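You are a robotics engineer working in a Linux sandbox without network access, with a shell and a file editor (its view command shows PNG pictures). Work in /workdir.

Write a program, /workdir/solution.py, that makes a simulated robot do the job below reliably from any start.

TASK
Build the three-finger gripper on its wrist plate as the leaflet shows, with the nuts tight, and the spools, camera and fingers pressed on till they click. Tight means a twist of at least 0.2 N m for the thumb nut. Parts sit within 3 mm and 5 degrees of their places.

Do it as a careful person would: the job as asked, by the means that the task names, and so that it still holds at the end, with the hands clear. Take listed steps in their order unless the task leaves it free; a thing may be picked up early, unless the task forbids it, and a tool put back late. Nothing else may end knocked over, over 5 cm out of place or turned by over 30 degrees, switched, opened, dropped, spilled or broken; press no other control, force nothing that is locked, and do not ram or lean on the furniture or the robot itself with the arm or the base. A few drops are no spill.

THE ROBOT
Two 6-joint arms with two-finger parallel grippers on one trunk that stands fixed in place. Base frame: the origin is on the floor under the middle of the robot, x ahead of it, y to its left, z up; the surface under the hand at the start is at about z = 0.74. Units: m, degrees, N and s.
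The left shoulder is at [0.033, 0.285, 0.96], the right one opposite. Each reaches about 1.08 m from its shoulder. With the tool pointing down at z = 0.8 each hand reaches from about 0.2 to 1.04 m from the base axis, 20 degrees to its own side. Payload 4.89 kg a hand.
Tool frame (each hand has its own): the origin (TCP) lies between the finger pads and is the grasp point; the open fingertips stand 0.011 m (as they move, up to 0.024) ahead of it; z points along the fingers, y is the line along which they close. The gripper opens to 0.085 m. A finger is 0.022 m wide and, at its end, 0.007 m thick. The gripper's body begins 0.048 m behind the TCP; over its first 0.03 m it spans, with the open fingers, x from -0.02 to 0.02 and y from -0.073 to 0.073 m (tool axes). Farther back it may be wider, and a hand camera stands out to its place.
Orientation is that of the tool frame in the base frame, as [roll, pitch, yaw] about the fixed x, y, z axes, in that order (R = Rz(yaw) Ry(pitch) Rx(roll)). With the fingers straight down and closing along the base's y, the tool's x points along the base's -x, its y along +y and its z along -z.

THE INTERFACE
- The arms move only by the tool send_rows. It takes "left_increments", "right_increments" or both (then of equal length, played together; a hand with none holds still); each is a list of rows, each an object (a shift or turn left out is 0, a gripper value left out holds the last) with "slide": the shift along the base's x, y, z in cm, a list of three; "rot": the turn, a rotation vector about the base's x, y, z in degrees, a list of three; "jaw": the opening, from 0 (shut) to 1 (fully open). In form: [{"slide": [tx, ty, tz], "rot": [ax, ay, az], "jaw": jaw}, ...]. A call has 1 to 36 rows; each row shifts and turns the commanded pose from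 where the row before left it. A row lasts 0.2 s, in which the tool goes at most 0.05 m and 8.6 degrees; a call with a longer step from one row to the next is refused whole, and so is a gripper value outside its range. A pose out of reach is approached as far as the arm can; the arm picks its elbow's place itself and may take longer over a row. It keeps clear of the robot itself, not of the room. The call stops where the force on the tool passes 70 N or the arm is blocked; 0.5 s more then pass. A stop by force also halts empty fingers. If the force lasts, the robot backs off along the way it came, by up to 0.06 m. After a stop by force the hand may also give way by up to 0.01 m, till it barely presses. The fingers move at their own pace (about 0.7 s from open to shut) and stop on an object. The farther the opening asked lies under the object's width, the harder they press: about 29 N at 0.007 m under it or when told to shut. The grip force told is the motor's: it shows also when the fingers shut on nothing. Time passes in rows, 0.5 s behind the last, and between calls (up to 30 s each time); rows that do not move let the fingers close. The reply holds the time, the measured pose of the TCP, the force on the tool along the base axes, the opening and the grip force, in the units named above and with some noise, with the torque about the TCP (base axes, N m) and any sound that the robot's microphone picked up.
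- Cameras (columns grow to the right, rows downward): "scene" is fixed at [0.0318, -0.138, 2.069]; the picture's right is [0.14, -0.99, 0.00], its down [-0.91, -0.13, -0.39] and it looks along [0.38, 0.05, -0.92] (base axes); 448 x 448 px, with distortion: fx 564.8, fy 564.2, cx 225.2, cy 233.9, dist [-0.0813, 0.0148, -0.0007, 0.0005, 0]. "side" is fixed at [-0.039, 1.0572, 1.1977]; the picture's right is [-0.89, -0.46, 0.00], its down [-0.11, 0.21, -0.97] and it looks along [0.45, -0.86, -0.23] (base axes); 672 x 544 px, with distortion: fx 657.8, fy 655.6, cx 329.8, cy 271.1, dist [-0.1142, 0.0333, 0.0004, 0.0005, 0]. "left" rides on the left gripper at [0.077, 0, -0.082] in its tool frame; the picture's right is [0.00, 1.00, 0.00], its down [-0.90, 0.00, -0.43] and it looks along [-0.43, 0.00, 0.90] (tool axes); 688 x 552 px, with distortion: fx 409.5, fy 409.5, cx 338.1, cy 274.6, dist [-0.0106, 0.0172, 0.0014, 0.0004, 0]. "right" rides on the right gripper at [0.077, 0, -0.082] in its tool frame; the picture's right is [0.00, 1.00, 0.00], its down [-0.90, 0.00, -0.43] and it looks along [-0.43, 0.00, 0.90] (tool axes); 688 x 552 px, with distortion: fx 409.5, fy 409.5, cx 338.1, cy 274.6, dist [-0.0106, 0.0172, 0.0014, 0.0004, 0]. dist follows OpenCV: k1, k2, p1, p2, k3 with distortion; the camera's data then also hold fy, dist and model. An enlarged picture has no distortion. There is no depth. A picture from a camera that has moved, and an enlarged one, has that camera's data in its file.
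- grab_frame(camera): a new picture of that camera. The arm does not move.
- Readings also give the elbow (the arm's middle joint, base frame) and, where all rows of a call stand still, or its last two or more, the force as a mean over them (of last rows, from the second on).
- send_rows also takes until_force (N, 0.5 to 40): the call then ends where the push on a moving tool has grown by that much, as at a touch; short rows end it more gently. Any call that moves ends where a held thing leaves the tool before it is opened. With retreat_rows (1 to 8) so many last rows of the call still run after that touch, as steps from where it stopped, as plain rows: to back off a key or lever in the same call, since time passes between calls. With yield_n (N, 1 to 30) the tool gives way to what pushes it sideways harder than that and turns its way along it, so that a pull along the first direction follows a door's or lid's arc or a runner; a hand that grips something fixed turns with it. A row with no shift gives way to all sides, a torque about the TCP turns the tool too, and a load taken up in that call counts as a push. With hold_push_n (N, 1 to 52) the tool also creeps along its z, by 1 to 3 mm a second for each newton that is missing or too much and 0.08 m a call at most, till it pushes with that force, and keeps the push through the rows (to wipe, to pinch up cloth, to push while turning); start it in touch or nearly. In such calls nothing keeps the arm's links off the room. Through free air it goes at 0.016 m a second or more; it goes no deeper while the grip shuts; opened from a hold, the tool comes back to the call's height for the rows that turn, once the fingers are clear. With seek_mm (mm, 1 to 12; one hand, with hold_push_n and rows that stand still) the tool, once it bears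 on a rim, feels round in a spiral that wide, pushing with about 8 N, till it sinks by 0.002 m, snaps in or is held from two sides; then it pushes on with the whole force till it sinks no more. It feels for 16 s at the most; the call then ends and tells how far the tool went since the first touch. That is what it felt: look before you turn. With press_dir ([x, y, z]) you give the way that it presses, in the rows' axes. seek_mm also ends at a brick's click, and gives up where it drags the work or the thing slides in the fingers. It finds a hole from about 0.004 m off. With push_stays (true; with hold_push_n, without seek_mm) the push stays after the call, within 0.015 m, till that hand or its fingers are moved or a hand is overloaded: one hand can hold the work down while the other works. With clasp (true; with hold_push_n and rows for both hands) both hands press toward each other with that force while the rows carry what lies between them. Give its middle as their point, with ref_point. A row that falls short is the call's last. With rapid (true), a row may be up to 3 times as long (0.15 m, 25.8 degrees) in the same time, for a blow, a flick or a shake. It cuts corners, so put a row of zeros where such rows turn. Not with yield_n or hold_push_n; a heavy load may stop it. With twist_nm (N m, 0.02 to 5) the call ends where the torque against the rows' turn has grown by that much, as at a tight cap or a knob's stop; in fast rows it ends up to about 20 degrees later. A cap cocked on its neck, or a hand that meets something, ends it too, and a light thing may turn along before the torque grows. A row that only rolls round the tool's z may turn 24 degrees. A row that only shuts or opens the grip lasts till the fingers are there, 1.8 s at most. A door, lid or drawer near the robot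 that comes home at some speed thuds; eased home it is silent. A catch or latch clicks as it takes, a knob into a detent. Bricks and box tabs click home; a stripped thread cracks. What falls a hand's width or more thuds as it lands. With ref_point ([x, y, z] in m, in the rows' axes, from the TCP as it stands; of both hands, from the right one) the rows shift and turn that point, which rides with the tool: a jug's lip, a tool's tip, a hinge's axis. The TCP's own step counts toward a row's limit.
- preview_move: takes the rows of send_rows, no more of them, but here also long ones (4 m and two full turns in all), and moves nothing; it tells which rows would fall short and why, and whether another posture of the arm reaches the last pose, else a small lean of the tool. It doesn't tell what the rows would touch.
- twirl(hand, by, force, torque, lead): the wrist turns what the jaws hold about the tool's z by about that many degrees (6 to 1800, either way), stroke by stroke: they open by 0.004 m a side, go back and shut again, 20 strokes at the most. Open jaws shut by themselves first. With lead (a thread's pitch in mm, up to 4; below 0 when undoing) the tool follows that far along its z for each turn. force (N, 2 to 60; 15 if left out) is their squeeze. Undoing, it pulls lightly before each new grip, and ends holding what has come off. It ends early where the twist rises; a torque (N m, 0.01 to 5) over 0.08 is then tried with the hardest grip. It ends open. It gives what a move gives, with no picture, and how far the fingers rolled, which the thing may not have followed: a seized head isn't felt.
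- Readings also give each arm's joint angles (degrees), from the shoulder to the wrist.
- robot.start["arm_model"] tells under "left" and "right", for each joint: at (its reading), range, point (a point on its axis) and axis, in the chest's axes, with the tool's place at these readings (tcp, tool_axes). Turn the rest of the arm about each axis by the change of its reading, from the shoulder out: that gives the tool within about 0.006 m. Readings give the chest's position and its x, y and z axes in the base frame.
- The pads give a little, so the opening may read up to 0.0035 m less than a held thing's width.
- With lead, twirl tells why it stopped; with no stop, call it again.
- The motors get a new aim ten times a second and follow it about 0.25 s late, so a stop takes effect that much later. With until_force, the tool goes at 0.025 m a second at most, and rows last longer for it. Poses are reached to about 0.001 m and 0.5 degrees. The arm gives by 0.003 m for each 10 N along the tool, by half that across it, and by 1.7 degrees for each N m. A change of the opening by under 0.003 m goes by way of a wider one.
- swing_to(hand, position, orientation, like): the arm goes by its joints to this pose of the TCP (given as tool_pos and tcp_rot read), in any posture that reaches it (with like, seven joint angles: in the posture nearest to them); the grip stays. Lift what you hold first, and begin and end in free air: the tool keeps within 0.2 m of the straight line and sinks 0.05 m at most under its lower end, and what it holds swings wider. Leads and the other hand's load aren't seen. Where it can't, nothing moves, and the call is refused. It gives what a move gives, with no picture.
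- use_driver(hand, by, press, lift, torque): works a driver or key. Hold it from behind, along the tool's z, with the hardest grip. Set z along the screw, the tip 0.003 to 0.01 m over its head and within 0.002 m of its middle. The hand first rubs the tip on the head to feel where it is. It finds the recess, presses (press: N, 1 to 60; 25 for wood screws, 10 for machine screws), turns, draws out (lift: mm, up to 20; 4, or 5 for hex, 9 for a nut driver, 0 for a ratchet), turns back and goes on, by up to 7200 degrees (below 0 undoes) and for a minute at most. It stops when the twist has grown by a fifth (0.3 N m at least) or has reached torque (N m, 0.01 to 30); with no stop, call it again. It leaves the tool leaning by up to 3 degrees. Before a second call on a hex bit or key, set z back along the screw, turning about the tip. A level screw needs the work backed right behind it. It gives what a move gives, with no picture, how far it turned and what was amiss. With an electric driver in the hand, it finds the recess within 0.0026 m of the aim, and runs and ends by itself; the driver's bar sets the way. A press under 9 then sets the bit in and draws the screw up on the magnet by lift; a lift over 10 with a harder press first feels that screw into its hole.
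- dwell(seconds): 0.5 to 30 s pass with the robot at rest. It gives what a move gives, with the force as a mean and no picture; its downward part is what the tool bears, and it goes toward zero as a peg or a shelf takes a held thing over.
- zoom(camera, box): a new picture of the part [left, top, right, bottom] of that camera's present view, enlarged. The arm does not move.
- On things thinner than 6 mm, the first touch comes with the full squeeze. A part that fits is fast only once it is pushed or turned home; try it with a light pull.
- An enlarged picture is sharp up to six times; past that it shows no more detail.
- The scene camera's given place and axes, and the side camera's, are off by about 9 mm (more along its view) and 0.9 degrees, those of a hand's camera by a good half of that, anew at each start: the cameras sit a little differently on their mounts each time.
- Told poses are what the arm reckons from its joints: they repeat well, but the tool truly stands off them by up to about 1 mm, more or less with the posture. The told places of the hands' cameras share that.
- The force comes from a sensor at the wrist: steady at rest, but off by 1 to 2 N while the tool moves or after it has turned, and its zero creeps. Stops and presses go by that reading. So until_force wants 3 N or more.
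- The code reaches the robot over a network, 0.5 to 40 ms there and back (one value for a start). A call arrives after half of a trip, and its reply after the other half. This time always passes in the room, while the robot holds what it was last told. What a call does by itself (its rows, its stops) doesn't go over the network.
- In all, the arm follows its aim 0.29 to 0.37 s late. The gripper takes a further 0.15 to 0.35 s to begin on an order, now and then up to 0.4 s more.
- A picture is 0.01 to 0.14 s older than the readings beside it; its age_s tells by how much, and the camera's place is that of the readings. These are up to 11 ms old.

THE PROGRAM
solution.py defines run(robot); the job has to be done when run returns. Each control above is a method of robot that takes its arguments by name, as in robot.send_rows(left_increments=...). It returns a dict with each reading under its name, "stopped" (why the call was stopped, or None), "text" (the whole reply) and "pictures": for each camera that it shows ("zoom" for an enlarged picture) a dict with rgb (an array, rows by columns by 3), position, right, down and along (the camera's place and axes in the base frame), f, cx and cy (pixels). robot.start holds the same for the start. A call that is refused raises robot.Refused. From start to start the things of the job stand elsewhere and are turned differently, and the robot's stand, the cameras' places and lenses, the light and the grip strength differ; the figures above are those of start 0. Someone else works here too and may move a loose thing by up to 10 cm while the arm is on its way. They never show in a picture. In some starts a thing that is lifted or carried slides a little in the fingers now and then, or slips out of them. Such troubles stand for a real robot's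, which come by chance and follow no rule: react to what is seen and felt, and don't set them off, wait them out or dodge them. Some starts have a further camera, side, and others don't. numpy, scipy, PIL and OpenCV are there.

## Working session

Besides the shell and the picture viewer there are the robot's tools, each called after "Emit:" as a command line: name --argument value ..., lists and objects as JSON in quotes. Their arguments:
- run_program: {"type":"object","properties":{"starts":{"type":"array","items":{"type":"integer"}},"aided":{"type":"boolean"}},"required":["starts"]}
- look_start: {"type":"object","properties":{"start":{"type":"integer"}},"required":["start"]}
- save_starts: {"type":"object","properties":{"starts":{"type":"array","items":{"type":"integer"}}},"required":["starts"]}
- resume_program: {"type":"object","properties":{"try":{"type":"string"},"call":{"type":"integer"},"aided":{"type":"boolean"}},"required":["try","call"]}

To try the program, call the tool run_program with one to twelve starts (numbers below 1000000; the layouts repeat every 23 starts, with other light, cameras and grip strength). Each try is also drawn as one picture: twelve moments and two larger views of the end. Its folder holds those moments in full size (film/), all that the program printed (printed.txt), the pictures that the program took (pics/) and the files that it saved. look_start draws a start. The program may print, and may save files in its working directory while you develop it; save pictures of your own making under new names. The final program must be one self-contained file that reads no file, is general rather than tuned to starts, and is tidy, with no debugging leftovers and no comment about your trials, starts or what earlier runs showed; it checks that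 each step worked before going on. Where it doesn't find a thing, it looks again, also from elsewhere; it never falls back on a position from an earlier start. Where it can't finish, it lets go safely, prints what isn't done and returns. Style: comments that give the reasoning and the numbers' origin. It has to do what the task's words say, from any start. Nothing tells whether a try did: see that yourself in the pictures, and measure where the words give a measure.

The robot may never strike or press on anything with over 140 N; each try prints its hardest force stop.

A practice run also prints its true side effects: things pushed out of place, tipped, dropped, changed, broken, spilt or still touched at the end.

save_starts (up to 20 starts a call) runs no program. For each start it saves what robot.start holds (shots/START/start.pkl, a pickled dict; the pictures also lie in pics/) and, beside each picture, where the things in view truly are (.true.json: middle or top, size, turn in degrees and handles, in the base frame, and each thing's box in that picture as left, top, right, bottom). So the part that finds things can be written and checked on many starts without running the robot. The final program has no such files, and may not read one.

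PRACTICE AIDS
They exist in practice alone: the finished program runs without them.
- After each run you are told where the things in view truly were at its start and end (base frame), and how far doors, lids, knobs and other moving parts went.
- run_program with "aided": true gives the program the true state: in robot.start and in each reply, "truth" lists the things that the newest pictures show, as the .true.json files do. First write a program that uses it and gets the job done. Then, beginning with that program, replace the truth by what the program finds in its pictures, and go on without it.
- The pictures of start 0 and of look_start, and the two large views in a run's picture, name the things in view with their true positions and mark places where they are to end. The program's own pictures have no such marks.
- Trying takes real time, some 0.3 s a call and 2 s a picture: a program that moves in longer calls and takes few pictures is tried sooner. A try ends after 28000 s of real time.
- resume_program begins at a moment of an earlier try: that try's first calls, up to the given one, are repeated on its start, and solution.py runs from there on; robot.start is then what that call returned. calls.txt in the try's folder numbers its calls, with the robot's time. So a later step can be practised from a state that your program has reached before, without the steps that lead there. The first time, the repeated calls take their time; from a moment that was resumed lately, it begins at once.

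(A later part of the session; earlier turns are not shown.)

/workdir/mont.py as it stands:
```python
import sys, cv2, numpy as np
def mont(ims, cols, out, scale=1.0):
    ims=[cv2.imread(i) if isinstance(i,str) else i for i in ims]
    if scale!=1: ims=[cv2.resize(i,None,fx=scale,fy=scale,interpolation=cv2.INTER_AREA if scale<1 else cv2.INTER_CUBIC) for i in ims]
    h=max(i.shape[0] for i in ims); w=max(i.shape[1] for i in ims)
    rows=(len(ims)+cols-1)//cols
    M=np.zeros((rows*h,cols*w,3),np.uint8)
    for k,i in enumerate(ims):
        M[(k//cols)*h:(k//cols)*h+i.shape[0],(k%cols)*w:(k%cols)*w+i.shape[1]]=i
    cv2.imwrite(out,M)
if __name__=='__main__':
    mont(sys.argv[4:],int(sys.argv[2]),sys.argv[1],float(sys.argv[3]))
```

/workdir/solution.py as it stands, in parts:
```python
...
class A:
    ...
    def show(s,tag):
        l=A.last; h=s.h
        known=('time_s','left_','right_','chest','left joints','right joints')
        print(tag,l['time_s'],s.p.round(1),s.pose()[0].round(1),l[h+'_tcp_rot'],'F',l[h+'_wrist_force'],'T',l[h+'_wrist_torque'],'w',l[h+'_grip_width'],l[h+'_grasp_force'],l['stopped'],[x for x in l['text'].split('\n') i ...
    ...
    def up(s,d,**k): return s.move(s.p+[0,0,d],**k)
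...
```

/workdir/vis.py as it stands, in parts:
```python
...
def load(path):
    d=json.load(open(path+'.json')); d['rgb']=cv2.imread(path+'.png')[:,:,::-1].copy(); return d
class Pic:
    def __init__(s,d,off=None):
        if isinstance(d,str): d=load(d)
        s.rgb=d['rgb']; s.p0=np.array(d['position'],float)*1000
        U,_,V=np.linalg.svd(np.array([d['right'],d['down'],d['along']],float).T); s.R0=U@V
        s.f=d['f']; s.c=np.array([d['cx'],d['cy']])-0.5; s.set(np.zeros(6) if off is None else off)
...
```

View /workdir/tmp/a.png

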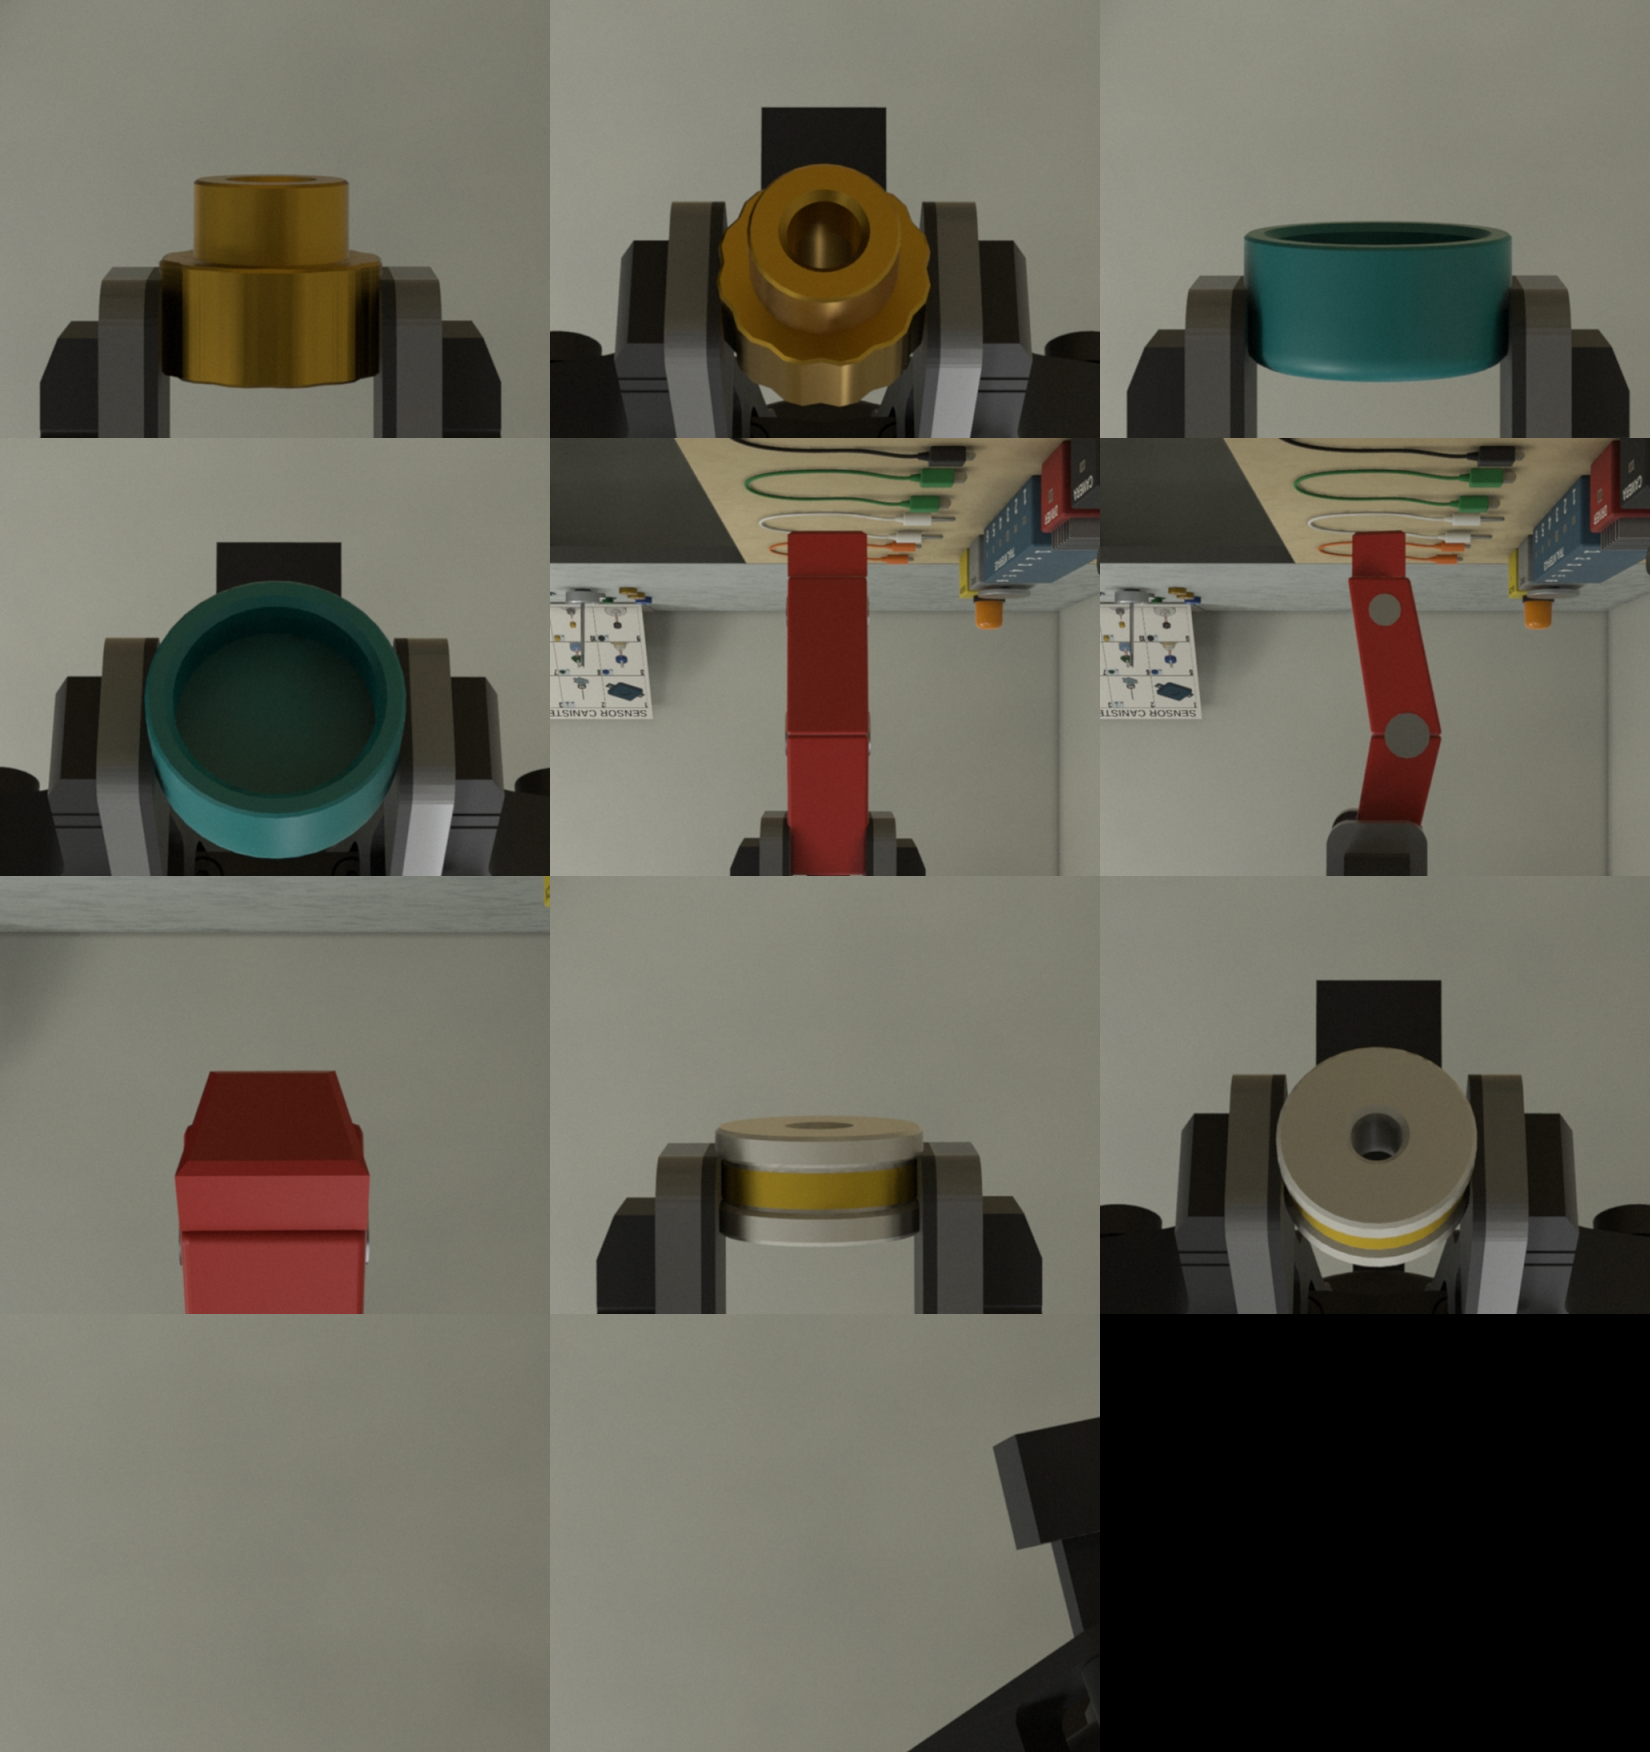

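```bash
cd /workdir; rm tmp/a.png; python3 - <<'E'
import json,cv2,numpy as np,collections,pickle
from mont import mont
rows=collections.defaultdict(list)
for i in range(20):
  for c in ('left','right'):
    seen=set()
    im=pickle.load(open(f'shots/{i}/start.pkl','rb'))['pictures'][c]['rgb'][:,:,::-1]
    med=np.median(im[100:350].reshape(-1,3),0)[::-1]
    print(i,c[0],med[1],(med/med[1]).round(2)[[0,2]],end=' | ' if c=='left' or i%2==0 else '\n')
    for t in json.load(open(f'shots/{i}/pics/000_{c}.true.json'))['things']:
        if 'box' not in t: continue
        b=t['box'];u,v=(b[0]+b[2])//2,(b[1]+b[3])//2
        if t['name'] in seen or t['name']=='palm plate' or not(30<u<658 and 30<v<350): continue
        seen.add(t['name']); rows[t['name']].append(cv2.resize(im[v-28:v+28,u-28:u+28],None,fx=1.4,fy=1.4))
ims=[]
for n,l in rows.items():
    l=(l*3)[:36 if 'pillar' in n else 18]; ims+=l
mont(ims,18,'tmp/a.png')
E
```

```text
0 l 127.0 [1.1  0.75] | 0 r 129.0 [1.11 0.74] | 1 l 132.0 [1.11 0.71] | 1 r 129.0 [1.09 0.71]
2 l 95.0 [1.12 0.74] | 2 r 131.0 [1.14 0.74] | 3 l 134.0 [1.13 0.68] | 3 r 144.0 [1.03 0.76]
4 l 118.0 [1.1  0.73] | 4 r 134.0 [1.08 0.75] | 5 l 122.0 [1.03 0.77] | 5 r 137.0 [1.04 0.76]
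6 l 136.0 [1.11 0.74] | 6 r 129.0 [1.09 0.75] | 7 l 145.0 [1.06 0.77] | 7 r 162.0 [1.05 0.77]
8 l 111.0 [1.11 0.72] | 8 r 115.0 [1.11 0.72] | 9 l 144.0 [1.07 0.81] | 9 r 135.0 [1.05 0.82]
10 l 153.0 [1.07 0.77] | 10 r 155.0 [1.08 0.77] | 11 l 119.0 [1.24 0.68] | 11 r 129.0 [1.11 0.74]
12 l 128.0 [1.09 0.76] | 12 r 171.0 [1.09 0.75] | 13 l 134.0 [1.16 0.7 ] | 13 r 135.0 [1.13 0.73]
14 l 121.0 [1.04 0.76] | 14 r 132.0 [1.11 0.73] | 15 l 139.0 [1.06 0.75] | 15 r 167.0 [1.06 0.75]
16 l 113.0 [1.05 0.76] | 16 r 145.0 [1.05 0.76] | 17 l 111.0 [1.12 0.73] | 17 r 130.0 [1.12 0.75]
18 l 121.0 [0.98 0.77] | 18 r 131.0 [1.06 0.74] | 19 l 136.0 [1.11 0.75] | 19 r 147.0 [1.07 0.76]
```

View /workdir/tmp/a.png

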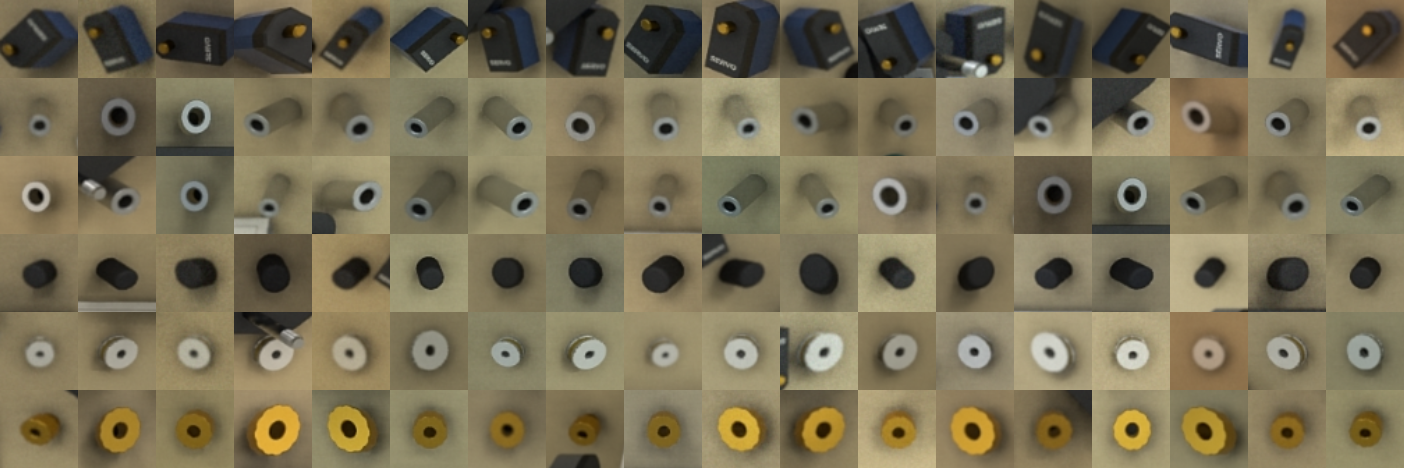

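```bash
cd /workdir; mkdir -p src; cat > src/a_head.py <<'E'
"""Builds the three-finger gripper on its wrist plate, in the order of the leaflet.

The right hand assembles; the left one hands over what the right cannot reach. Every part is
found by its colour, located by fitting its edges to close pictures, measured again between the
fingers, fitted under force control and finally checked by height, sound and sight.

Lengths are in mm, angles in degrees and poses are 4 x 4 matrices in the base frame.
"""
import itertools

import cv2
import numpy as np
from scipy import ndimage
from scipy.spatial import ConvexHull
from scipy.spatial.transform import Rotation

E
cat > src/b_geom.py <<'E'

# ------------------------------------------------------------------------------------------------
# Poses and solids
# ------------------------------------------------------------------------------------------------

UP = np.array([0.0, 0.0, 1.0])


def shift(x=0.0, y=0.0, z=0.0):
    pose = np.eye(4)
    pose[:3, 3] = x, y, z
    return pose


def turn(x=0.0, y=0.0, z=0.0):
    """The turn by this rotation vector."""
    pose = np.eye(4)
    pose[:3, :3] = cv2.Rodrigues(np.radians([x, y, z]))[0]
    return pose


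def inverse(pose):
    back = np.eye(4)
    back[:3, :3] = pose[:3, :3].T
    back[:3, 3] = -pose[:3, 3] @ pose[:3, :3]
    return back


def carry(pose, points):
    return np.asarray(points, float) @ pose[:3, :3].T + pose[:3, 3]


def nudged(pose, step, about=(0, 0, 0)):
    """The pose shifted by step[:3] and turned by step[3:] about a point of its own."""
    pivot = carry(pose, about)
    return shift(*(pivot + step[:3])) @ turn(*step[3:6]) @ shift(*-pivot) @ pose


def turn_between(a, b):
    return Rotation.from_matrix(b[:3, :3] @ a[:3, :3].T).as_rotvec(degrees=True)


def heading(pose):
    return np.degrees(np.arctan2(-pose[0, 1], pose[1, 1]))


def lean(pose):
    """How far the pose's z is from pointing up."""
    return np.degrees(np.arccos(np.clip(pose[2, 2], -1, 1)))


def wrap(angle):
    return (angle + 180) % 360 - 180


def length(vectors):
    return np.linalg.norm(vectors, axis=-1)


def circle(radius, at=(0, 0), corners=32):
    angles = np.arange(corners) * 2 * np.pi / corners
    return radius * np.c_[np.cos(angles), np.sin(angles)] + at


def oblong(width, depth, at=(0, 0)):
    return np.array([[-1, -1], [1, -1], [1, 1], [-1, 1]]) * [width / 2, depth / 2] + at


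def rounded(outline, radius):
    """A convex outline, given anticlockwise, with its corners rounded."""
    outline, points = np.asarray(outline, float), []
    for before, corner, after in zip(np.roll(outline, 1, 0), outline, np.roll(outline, -1, 0)):
        first = np.arctan2(before[0] - corner[0], corner[1] - before[1])
        sweep = (np.arctan2(corner[0] - after[0], after[1] - corner[1]) - first) % (2 * np.pi)
        angles = first + sweep * np.linspace(0, 1, 5)
        spokes = radius * np.c_[np.cos(angles), np.sin(angles)]
        points.append(corner - spokes[2] / np.cos(sweep / 2) + spokes)
    return np.vstack(points)


def layers(outline, *heights):
    return np.vstack([np.c_[outline, np.full(len(outline), z)] for z in heights])


def lathe(*profile, at=(0, 0)):
    """The points of a round solid, from pairs of radius and height."""
    return np.vstack([layers(circle(radius, at), z) for radius, z in profile])


def block(xs, ys, zs):
    return np.array(list(itertools.product(xs, ys, zs)), float)


class Shape:
    """A rigid thing: convex solids as (points, tone), and closed lines on its level faces as
    (points, +1 on a face that looks up or -1 on one that looks down)."""

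    def __init__(self, solids, marks=(), spacing=1.5):
        self.solids = solids
        self.corners = np.vstack([points for points, _ in solids])
        self.middle = (self.corners.min(0) + self.corners.max(0)) / 2
        self.radius = length(self.corners - self.middle).max()
        self.height = self.corners[:, 2].max()
        self.planes, edges = [], []
        for points, _ in solids:
            hull = ConvexHull(points)
            self.planes.append(np.unique(hull.equations.round(5), axis=0))
            normals = hull.equations[:, :3]
            for face, side in np.ndindex(hull.neighbors.shape):
                other = hull.neighbors[face, side]
                if face < other and normals[face] @ normals[other] < 0.9999:
                    ends = points[np.delete(hull.simplices[face], side)]
                    edges.append((*ends, normals[face], normals[other]))
        for points, facing in marks:
            edges += [(a, b, facing * UP, facing * UP)
                      for a, b in zip(points, np.roll(points, 1, 0))]
        samples = []
        for a, b, left, right in edges:
            count = max(1, round(length(b - a) / spacing))
            samples += [(a + (b - a) * (k + 0.5) / count, (b - a) / length(b - a), left, right)
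                        for k in range(count)]
        self.points, self.tangents, self.left, self.right = np.array(samples).transpose(1, 0, 2)
        # Faces that meet at over 60 degrees are lit differently enough to show their edge.
        self.crease = (self.left * self.right).sum(1) < 0.5
        self.crease |= (self.left == self.right).all(1)

    def hides(self, eye, points, grown):
        """Which sight lines from the eye to the points pass through the solids."""
        hidden = np.zeros(len(points), bool)
        for planes in self.planes:
            start = planes[:, :3] @ eye + planes[:, 3] - grown
            rate = (points - eye) @ planes[:, :3].T + 1e-9
            crossing = -start / rate
            enters = np.where(rate < 0, crossing, 0).max(1)
            leaves = np.where(rate > 0, crossing, 1).min(1)
            hidden |= enters < np.minimum(leaves, 1)
        return hidden

    def edges_from(self, eye):
        """The numbers of the edge points that show from there: outlines, creases and marks."""
        left = ((eye - self.points) * self.left).sum(1) > 0
        right = ((eye - self.points) * self.right).sum(1) > 0
        shown = np.flatnonzero((left != right) | (left & self.crease))
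        return shown[~self.hides(eye, self.points[shown], -0.1)]

    def distance(self, points):
        """How far the points are outside (a little too low off the corners)."""
        return np.min([(points @ planes[:, :3].T + planes[:, 3]).max(-1)
                       for planes in self.planes], axis=0)

E
cat > src/c_parts.py <<'E'

# ------------------------------------------------------------------------------------------------
# The kit. All sizes were measured on the parts, in enlarged pictures from several sides.
# ------------------------------------------------------------------------------------------------

# Both plates have this outline; y runs from the straight edge to the single stud.
OUTLINE = rounded([(-70, -45), (70, -45), (70, 30), (30, 68), (-30, 68), (-70, 30)], 12)
STUDS = [(0, 53), (-56, -28), (56, -28)]
POCKETS = [(0, 0), (-31, 0), (31, 0)]
BOSS = (0, 4)
THUMB_SOCKET = (0, -30)
FINGER_SOCKETS = [(-36, 28), (36, 28)]
SHAFT = (0, 9)
SERVO_OUTLINE = np.array([(-10, -20), (10, -20), (10, 15), (5, 20), (-5, 20), (-10, 15)])

# Heights on the wrist plate, from the table.
PLATE_TOP = 28.0
STUD_TOP = 90.0

WRIST = Shape([(layers(OUTLINE, 14, PLATE_TOP), "dark")]
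              + [(lathe((4, PLATE_TOP), (4, STUD_TOP - 2), (2.8, STUD_TOP), at=at), None) for at in STUDS])

SERVO = Shape([(layers(SERVO_OUTLINE, 0, 26), "blue"),
               (np.vstack([layers(SERVO_OUTLINE, 26, 35), layers(SERVO_OUTLINE * [0.92, 0.96], 36)]), "dark"),
               (lathe((3, 36), (3, 44.2), (2.2, 45), at=SHAFT), "gold")])
SPOOL = Shape([(lathe((12, 0), (12, 3.5)), "pale"), (lathe((11, 3.5), (11, 8.5)), "gold"),
               (lathe((12, 8.5), (12, 11.5), (11.5, 12)), "pale")],
              [(layers(circle(3.5), 12), 1), (layers(circle(3.5), 0), -1)])
PILLAR = Shape([(lathe((8, 0), (8, 42)), None)],
               [(layers(circle(4.5), 42), 1), (layers(circle(4.5), 0), -1)])
PALM = Shape([(layers(OUTLINE, 0, 6), "dark"), (lathe((11, 6), (11, 25.5), (10.5, 26), at=BOSS), "dark")]
             + [(layers(rounded(oblong(width, 22, at), 3), 6, 16), "pale")
                for at, width in zip([THUMB_SOCKET] + FINGER_SOCKETS, (34, 28, 28))],
             [(layers(circle(5, at), 6), 1) for at in STUDS])
NUT = Shape([(lathe((9, 0), (9, 10)), "gold"), (lathe((12.7, 10), (12.7, 22)), "gold")],
            [(layers(circle(4.5), 22), 1), (layers(circle(4.5), 0), -1)])
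CAMERA = Shape([(lathe((15.5, 0), (15.5, 13), (14.9, 14.4), (13.5, 15)), "teal")],
               [(layers(circle(7), 15), 1), (layers(circle(12), 0), -1)])
TIP = Shape([(lathe((9, 0), (9, 21), (8.1, 23.1), (6, 24)), "dark")], [(layers(circle(5.5), 0), -1)])


def finger_shape(width):
    """A finger as it stands, with its knee toward +y."""
    foot = np.array([(3 - width / 2, -6), (width / 2 - 3, -6), (width / 2, 6), (-width / 2, 6)])
    root, knee, end = (layers(oblong(width, depth, (0, y)), z)
                       for depth, y, z in ((14, 0, 10), (16, 6, 46), (14, 0, 80)))
    return Shape([(layers(foot, 0, 10), "red"), (np.vstack([root, knee]), "red"),
                  (np.vstack([knee, end]), "red"), (lathe((5, 80), (5, 89), (4, 90)), "red")])


FINGER, THUMB = finger_shape(18), finger_shape(24)


def tip_ahead(opening):
    """How far the robot's fingertips stand ahead of the TCP: each rides on a 57.5 mm link."""
    return np.sqrt(57.5 ** 2 - (opening / 2 - 5.7) ** 2) - 33


def _jaw():
    """One of the robot's fingers, from the middle of its pad's front edge; y points outward."""
    face = rounded(oblong(22, 60, (0, -30)), 4).clip([-11, -37.5], None)
    pad = np.vstack([np.insert(face, 1, y, axis=1) for y in (0, 7.5)])
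    back = np.vstack([block((-7.5, 7.5), (7.5, 12.5), [-6]), block((-7.5, 7.5), (7.5, 14.3), (-13, -38))])
    knuckle = np.vstack([block((-13.5, 13.5), (1.5, 16), [-38]), block((-13.5, 13.5), (1.5, 30), [-45]),
                         block((-19.5, 19.5), (1.5, 42), [-70])])
    return Shape([(pad, None)]), Shape([(pad, None), (back, None), (knuckle, None)], spacing=3)


PAD, JAW = _jaw()


def jaw_poses(tool, opening):
    return [tool @ turn(z=side) @ shift(0, opening / 2, tip_ahead(opening)) for side in (0, 180)]

E
cat > src/d_match.py <<'E'

# ------------------------------------------------------------------------------------------------
# Pictures, and fitting shapes to their edges
# ------------------------------------------------------------------------------------------------

def sample(image, pixels):
    """The image between its pixels; pixels is (rows, columns, 2)."""
    pixels = np.asarray(pixels, np.float32)
    return cv2.remap(image, pixels[..., 0], pixels[..., 1], cv2.INTER_LINEAR,
                     borderMode=cv2.BORDER_REPLICATE)


class Picture:
    """An enlarged (so undistorted) picture. Its camera stands off the told pose by `mount`."""

    def __init__(self, data, mount):
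        self.rgb = np.asarray(data["rgb"], np.float32)
        self.size = np.array(self.rgb.shape[1::-1])
        self.focal = data["f"]
        self.centre = np.array([data["cx"], data["cy"]]) - 0.5
        self.told = shift(*1000 * np.array(data["position"]))
        axes = np.array([data["right"], data["down"], data["along"]]).T
        self.told[:3, :3] = Rotation.from_matrix(axes).as_matrix()
        self.pose = self.told @ mount
        self.smooth = cv2.GaussianBlur(self.rgb, (0, 0), 1.1)
        self.slopes = [cv2.Sobel(self.smooth, cv2.CV_32F, *way) / 8 for way in ((1, 0), (0, 1))]
        # Most of a picture is plain, so its median slope is the grain.
        self.grain = max(0.3, np.median(length(self.slopes[0][::4, ::4])))
        self.jaws = []

    def pixels(self, seen):
        """Where points, given in the camera's frame, show."""
        return seen[..., :2] / np.maximum(seen[..., 2:], 1) * self.focal + self.centre

    def project(self, points):
        return self.pixels(carry(inverse(self.pose), points))

    def locate(self, pixels, z):
        """The points at height z that show at these pixels."""
        flat = (np.asarray(pixels, float) - self.centre) / self.focal
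        rays = np.insert(flat, 2, 1, axis=-1) @ self.pose[:3, :3].T
        return self.pose[:3, 3] + rays * (z - self.pose[2, 3]) / np.minimum(rays[..., 2:], -0.01)

    def contains(self, pixels, border=4):
        return ((pixels > border) & (pixels < self.size - 1 - border)).all(-1)

    def shows(self, points, cover, grown=0.8):
        """Which points are in the frame and behind neither the jaws nor the covering things."""
        shown = self.contains(self.project(points))
        for shape, pose in self.jaws + list(cover):
            back = inverse(pose)
            eye, local = carry(back, self.pose[:3, 3]), carry(back, points)
            miss = length(np.cross(shape.middle - eye, local - eye)) / length(local - eye)
            near = shown & (miss < shape.radius + grown)
            if near.any():
                shown[near] = ~shape.hides(eye, local[near], grown)
        return shown

    def contrast(self, pixels, normals):
        """The colour's slope across an edge, at (edge points, trial places, 2)."""
        return length(sum(sample(slope, pixels) * normals[:, k, None, None]
                          for k, slope in enumerate(self.slopes)))

    def trust(self, contrast):
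        """From 0 for grain to 1 for a clear edge; the strongest edges count no more than that."""
        return contrast ** 2 / (contrast ** 2 + (3.5 * self.grain) ** 2)


class Outline:
    """The edges of one shape in one picture, and where the picture has edges near them."""

    def __init__(self, picture, shape, pose, cover=()):
        self.picture = picture
        shown = shape.edges_from(carry(inverse(pose), picture.pose[:3, 3]))
        free = picture.shows(carry(pose, shape.points[shown]), cover)
        self.share = free.mean()
        self.points, self.tangents = shape.points[shown[free]], shape.tangents[shown[free]]
        seen = carry(inverse(picture.pose) @ pose, self.points)
        self.at = picture.pixels(seen)
        along = picture.project(carry(pose, self.points + 0.1 * self.tangents)) - self.at
        self.normals = along[:, ::-1] * [1, -1] / (length(along)[:, None] + 1e-9)
        self.scale = picture.focal / max(carry(inverse(picture.pose) @ pose, shape.middle)[2], 1)
        self.found, self.weights = self.at, np.zeros(len(self.at))

    def slide(self, reach):
        """Shifts the whole outline to where it lies on the most edges."""
        steps = np.arange(-reach * self.scale, reach * self.scale, max(1.5, reach * self.scale / 25))
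        trials = np.array(list(itertools.product(steps, steps)))
        some = slice(None, None, 1 + len(self.at) // 150)
        contrast = self.picture.contrast(self.at[some, None] + trials, self.normals[some])
        score = np.log1p(contrast / (3.5 * self.picture.grain)).mean(0)
        score *= 1 - 0.1 * (length(trials) / (reach * self.scale)) ** 2
        self.found, self.weights = self.at + trials[score.argmax()], np.ones(len(self.at))

    def snap(self, reach):
        """Finds, across the outline at each point, the best edge within reach."""
        span = max(2.5, reach * self.scale)
        steps = np.arange(-np.ceil(span) - 1, np.ceil(span) + 2)
        trials = self.at[:, None] + steps[:, None] * self.normals[:, None]
        contrast = self.picture.contrast(trials, self.normals)
        before, here, after = contrast[:, :-2], contrast[:, 1:-1], contrast[:, 2:]
        peaks = here * ((here >= before) & (here > after))
        best = (np.sqrt(peaks) * np.exp(-0.5 * (steps[1:-1] / span) ** 2)).argmax(1)
        pick = np.arange(len(best)), best
        bend = np.minimum(before[pick] - 2 * here[pick] + after[pick], -1e-6)
        offset = steps[1:-1][best] + np.clip((before[pick] - after[pick]) / (2 * bend), -1, 1)
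        self.found = self.at + offset[:, None] * self.normals
        self.weights = self.picture.trust(peaks[pick])

    def misses(self, pose):
        """How far, in mm, the shape at this pose is from the edges found."""
        now = self.picture.project(carry(pose, self.points))
        return ((now - self.found) * self.normals).sum(1) / self.scale

    def support(self):
        """The share of the outline that lies on an edge of the picture."""
        if len(self.at) < 8:
            return 0.0
        self.snap(0.6)
        off = length(self.found - self.at) / max(1.2, 0.45 * self.scale)
        return float(np.mean(self.weights / (1 + off ** 4)))


def adjust(sights, spread, search, reaches=(1.5, 0.8, 0.5)):
    """Finds the numbers that put shapes on their pictures' edges.

    sights(numbers) lists (picture, shape, pose, cover); `spread` is how far from 0 each number
    is expected to be, and `search` how far off the shapes may show at first.
    """
    spread = np.asarray(spread, float)
    free = np.flatnonzero(spread)
    numbers = np.zeros(len(spread))
    for stage, reach in enumerate((search,) + tuple(reaches)):
        if not reach:
            continue
        outlines = [Outline(*sight) for sight in sights(numbers)]
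        for outline in outlines:
            if len(outline.at):
                outline.snap(reach) if stage else outline.slide(reach)

        def misses(trial):
            return np.concatenate([outline.misses(sight[2])
                                   for outline, sight in zip(outlines, sights(trial))])

        # Neighbouring points err alike, so an outline counts as at most 60 readings of 0.15 mm.
        trust = np.concatenate([o.weights * 60 / max(60, len(o.at)) for o in outlines]) / 0.15 ** 2
        miss = misses(numbers)
        slopes = np.array([(misses(numbers + 0.01 * spread * (np.arange(len(spread)) == k)) - miss)
                           / 0.01 for k in free]).T
        step = np.zeros(len(free))
        for _ in range(5):
            weighted = slopes.T * trust / (1 + ((miss + slopes @ step) / (0.4 * reach)) ** 2)
            step = np.linalg.solve(weighted @ slopes + np.eye(len(free)),
                                   -weighted @ miss - numbers[free] / spread[free])
        numbers[free] += step * spread[free]
    return numbers


def fit(pictures, shape, pose, spread, search, cover=(), about=None, **options):
    """The pose near the given one that suits the pictures best, and its support in them."""
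    about = shape.middle if about is None else about
    step = adjust(lambda s: [(p, shape, nudged(pose, s, about), cover) for p in pictures],
                  spread, search, **options)
    pose = nudged(pose, step, about)
    return pose, np.mean([Outline(p, shape, pose, cover).support() for p in pictures])

E
cat > build.sh <<'E'
#!/bin/bash
# build.sh [extra files]: core.py = the program; solution.py = the program plus extra files
cd /workdir; cat src/*.py > core.py; cat core.py "$@" > solution.py
E
chmod +x build.sh; ./build.sh
cat > dev.py <<'E'
import json,cv2,numpy as np
import core
from core import *
from mont import mont
np.set_printoptions(precision=2,suppress=True,linewidth=170)
def load(path,mount=np.eye(4)):
    d=json.load(open(path+'.json')); d['rgb']=cv2.imread(path+'.png')[:,:,::-1].copy(); return Picture(d,mount)
def draw(p,items,k=1,crop=False,gamma=0.7):
    im=cv2.resize((255*(p.rgb/255)**gamma).astype(np.uint8)[:,:,::-1],None,fx=k,fy=k,interpolation=cv2.INTER_CUBIC); pts=[]
    for it in items:
        o=Outline(p,*it); pts.append(o.at)
        for u in (o.at+.5)*k-.5:
            x,y=int(round(u[0])),int(round(u[1])); im[y,x]=(0,255,0)
    if crop:
        a=np.vstack(pts)*k; lo=np.maximum(a.min(0)-25,0).astype(int); hi=(a.max(0)+25).astype(int); im=im[lo[1]:hi[1],lo[0]:hi[0]]
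    return im
def desc(T): return '%s h%.2f l%.2f'%(T[:3,3],heading(T),lean(T))
E
cat > b3.py <<'E'
from dev import *
D='runs/003_start0/pics/'
P={k:load(D+'%03d_zoom'%k) for k in (4,8,11,15,18,21,25,28,32,35,38,42,45,49,51,54,56,58)}
m0=shift(-0.88,-3.19,-7)@turn(-0.144,-0.247,0.106)
def T(x,y,h=0,z=740): return shift(x,y,z)@turn(z=h)
things=[('wrist',WRIST,T(607.8,-51.2,-90),(4,8,11,15,18)),('palm',PALM,T(675,-260,168.3),(21,25,28,32,38)),('servo',SERVO,T(441.5,-63,-147),(51,54,56,58,42)),
('nut',NUT,T(551,-136),(4,8,15,18,35)),('nut2',NUT,T(683,-159),(8,11,15,18,38,42)),('spool',SPOOL,T(716.5,-66),(8,11,15,42)),('cam',CAMERA,T(520,-78),(4,11,15,18,56)),('tip',TIP,T(532,-4),(4,8,11,18)),
('f1',FINGER,T(487.5,-231.3,-90,744),(35,38,42,45,49)),('f2',FINGER,T(487.5,-171.3,-90,744),(35,38,45,49)),('th',THUMB,T(487.5,-293.3,90,744),(35,38,42,45,49))]
def sights(n):
    m=m0@shift(*n[:3])@turn(*n[3:6])
    for i,p in enumerate(P.values()): p.pose=shift(*n[6+4*len(things)+3*i:][:3])@p.told@m
    return [(P[k],s,nudged(t,np.r_[n[6+4*i:9+4*i],0,0,n[9+4*i]]),()) for i,(_,s,t,ks) in enumerate(things) for k in ks]
sp=[5,5,5,.5,.5,.5]
for t in things: sp+=[3,3,3,3 if t[1] in(WRIST,PALM,SERVO,FINGER,THUMB) else 0]
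n=adjust(sights,sp+[0.03]*3*len(P),3,(1.5,1,0.6,0.5))
S=sights(n); print(n[:6]+[-0.88,-3.19,-7,-0.144,-0.247,0.106]); print(n[6+4*len(things):].reshape(-1,3).T)
poses={}
for i,(nm,s,t,ks) in enumerate(things):
    t=nudged(t,np.r_[n[6+4*i:9+4*i],0,0,n[9+4*i]]); poses[nm]=t; print(nm,desc(t),np.array([Outline(P[k],s,t).support() for k in ks]))
import pickle; pickle.dump((poses,{k:p.pose for k,p in P.items()}),open('tmp/b3.pkl','wb'))
mont([draw(P[k],[(s[1],s[2]) for s in S if s[0] is P[k]],1.3) for k in (11,18,28,42,38,58)],2,'tmp/a.png')
E
time python3 b3.py
```

```text
[-0.16 -3.58 -7.26 -0.18 -0.38  0.08]
[[-0.01 -0.04 -0.02  0.08  0.02  0.03 -0.04 -0.    0.02  0.03 -0.04  0.03  0.01  0.01  0.04 -0.   -0.09 -0.01]
 [-0.01 -0.09  0.04  0.06 -0.05  0.03 -0.04  0.02 -0.03  0.06 -0.04  0.08  0.01  0.    0.05 -0.03 -0.11  0.02]
 [ 0.   -0.05  0.05 -0.03  0.01  0.01 -0.03  0.02  0.02  0.01 -0.04  0.18 -0.   -0.   -0.02 -0.   -0.12  0.02]]
wrist [607.86 -51.09 740.17] h-90.03 l0.00 [0.87 0.85 0.81 0.86 0.79]
palm [ 675.05 -260.01  740.3 ] h168.45 l0.00 [0.79 0.71 0.77 0.75 0.62]
servo [441.52 -63.02 740.06] h-146.61 l0.00 [0.97 0.98 0.93 0.98 0.89]
nut [ 550.96 -136.23  740.06] h-0.00 l0.00 [0.75 0.8  0.81 0.82 0.69]
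nut2 [ 684.35 -159.96  740.13] h-0.00 l0.00 [0.8  0.79 0.83 0.74 0.85 0.8 ]
spool [717.37 -66.65 740.11] h-0.00 l0.00 [0.6  0.55 0.6  0.79]
cam [521.46 -80.66 740.31] h-0.00 l0.00 [0.78 0.8  0.84 0.91 0.82]
tip [533.48  -5.09 740.7 ] h-0.00 l0.00 [0.56 0.81 0.6  0.63]
f1 [ 487.63 -231.27  745.2 ] h-90.40 l0.00 [0.83 0.74 0.42 0.55 0.52]
f2 [ 487.67 -173.12  745.22] h-88.51 l0.00 [0.69 0.64 0.58 0.63]
th [ 487.27 -291.25  743.49] h89.18 l0.00 [0.61 0.61 0.57 0.51 0.51]
real	0m3.704s
user	0m4.100s
sys	0m0.427s
```

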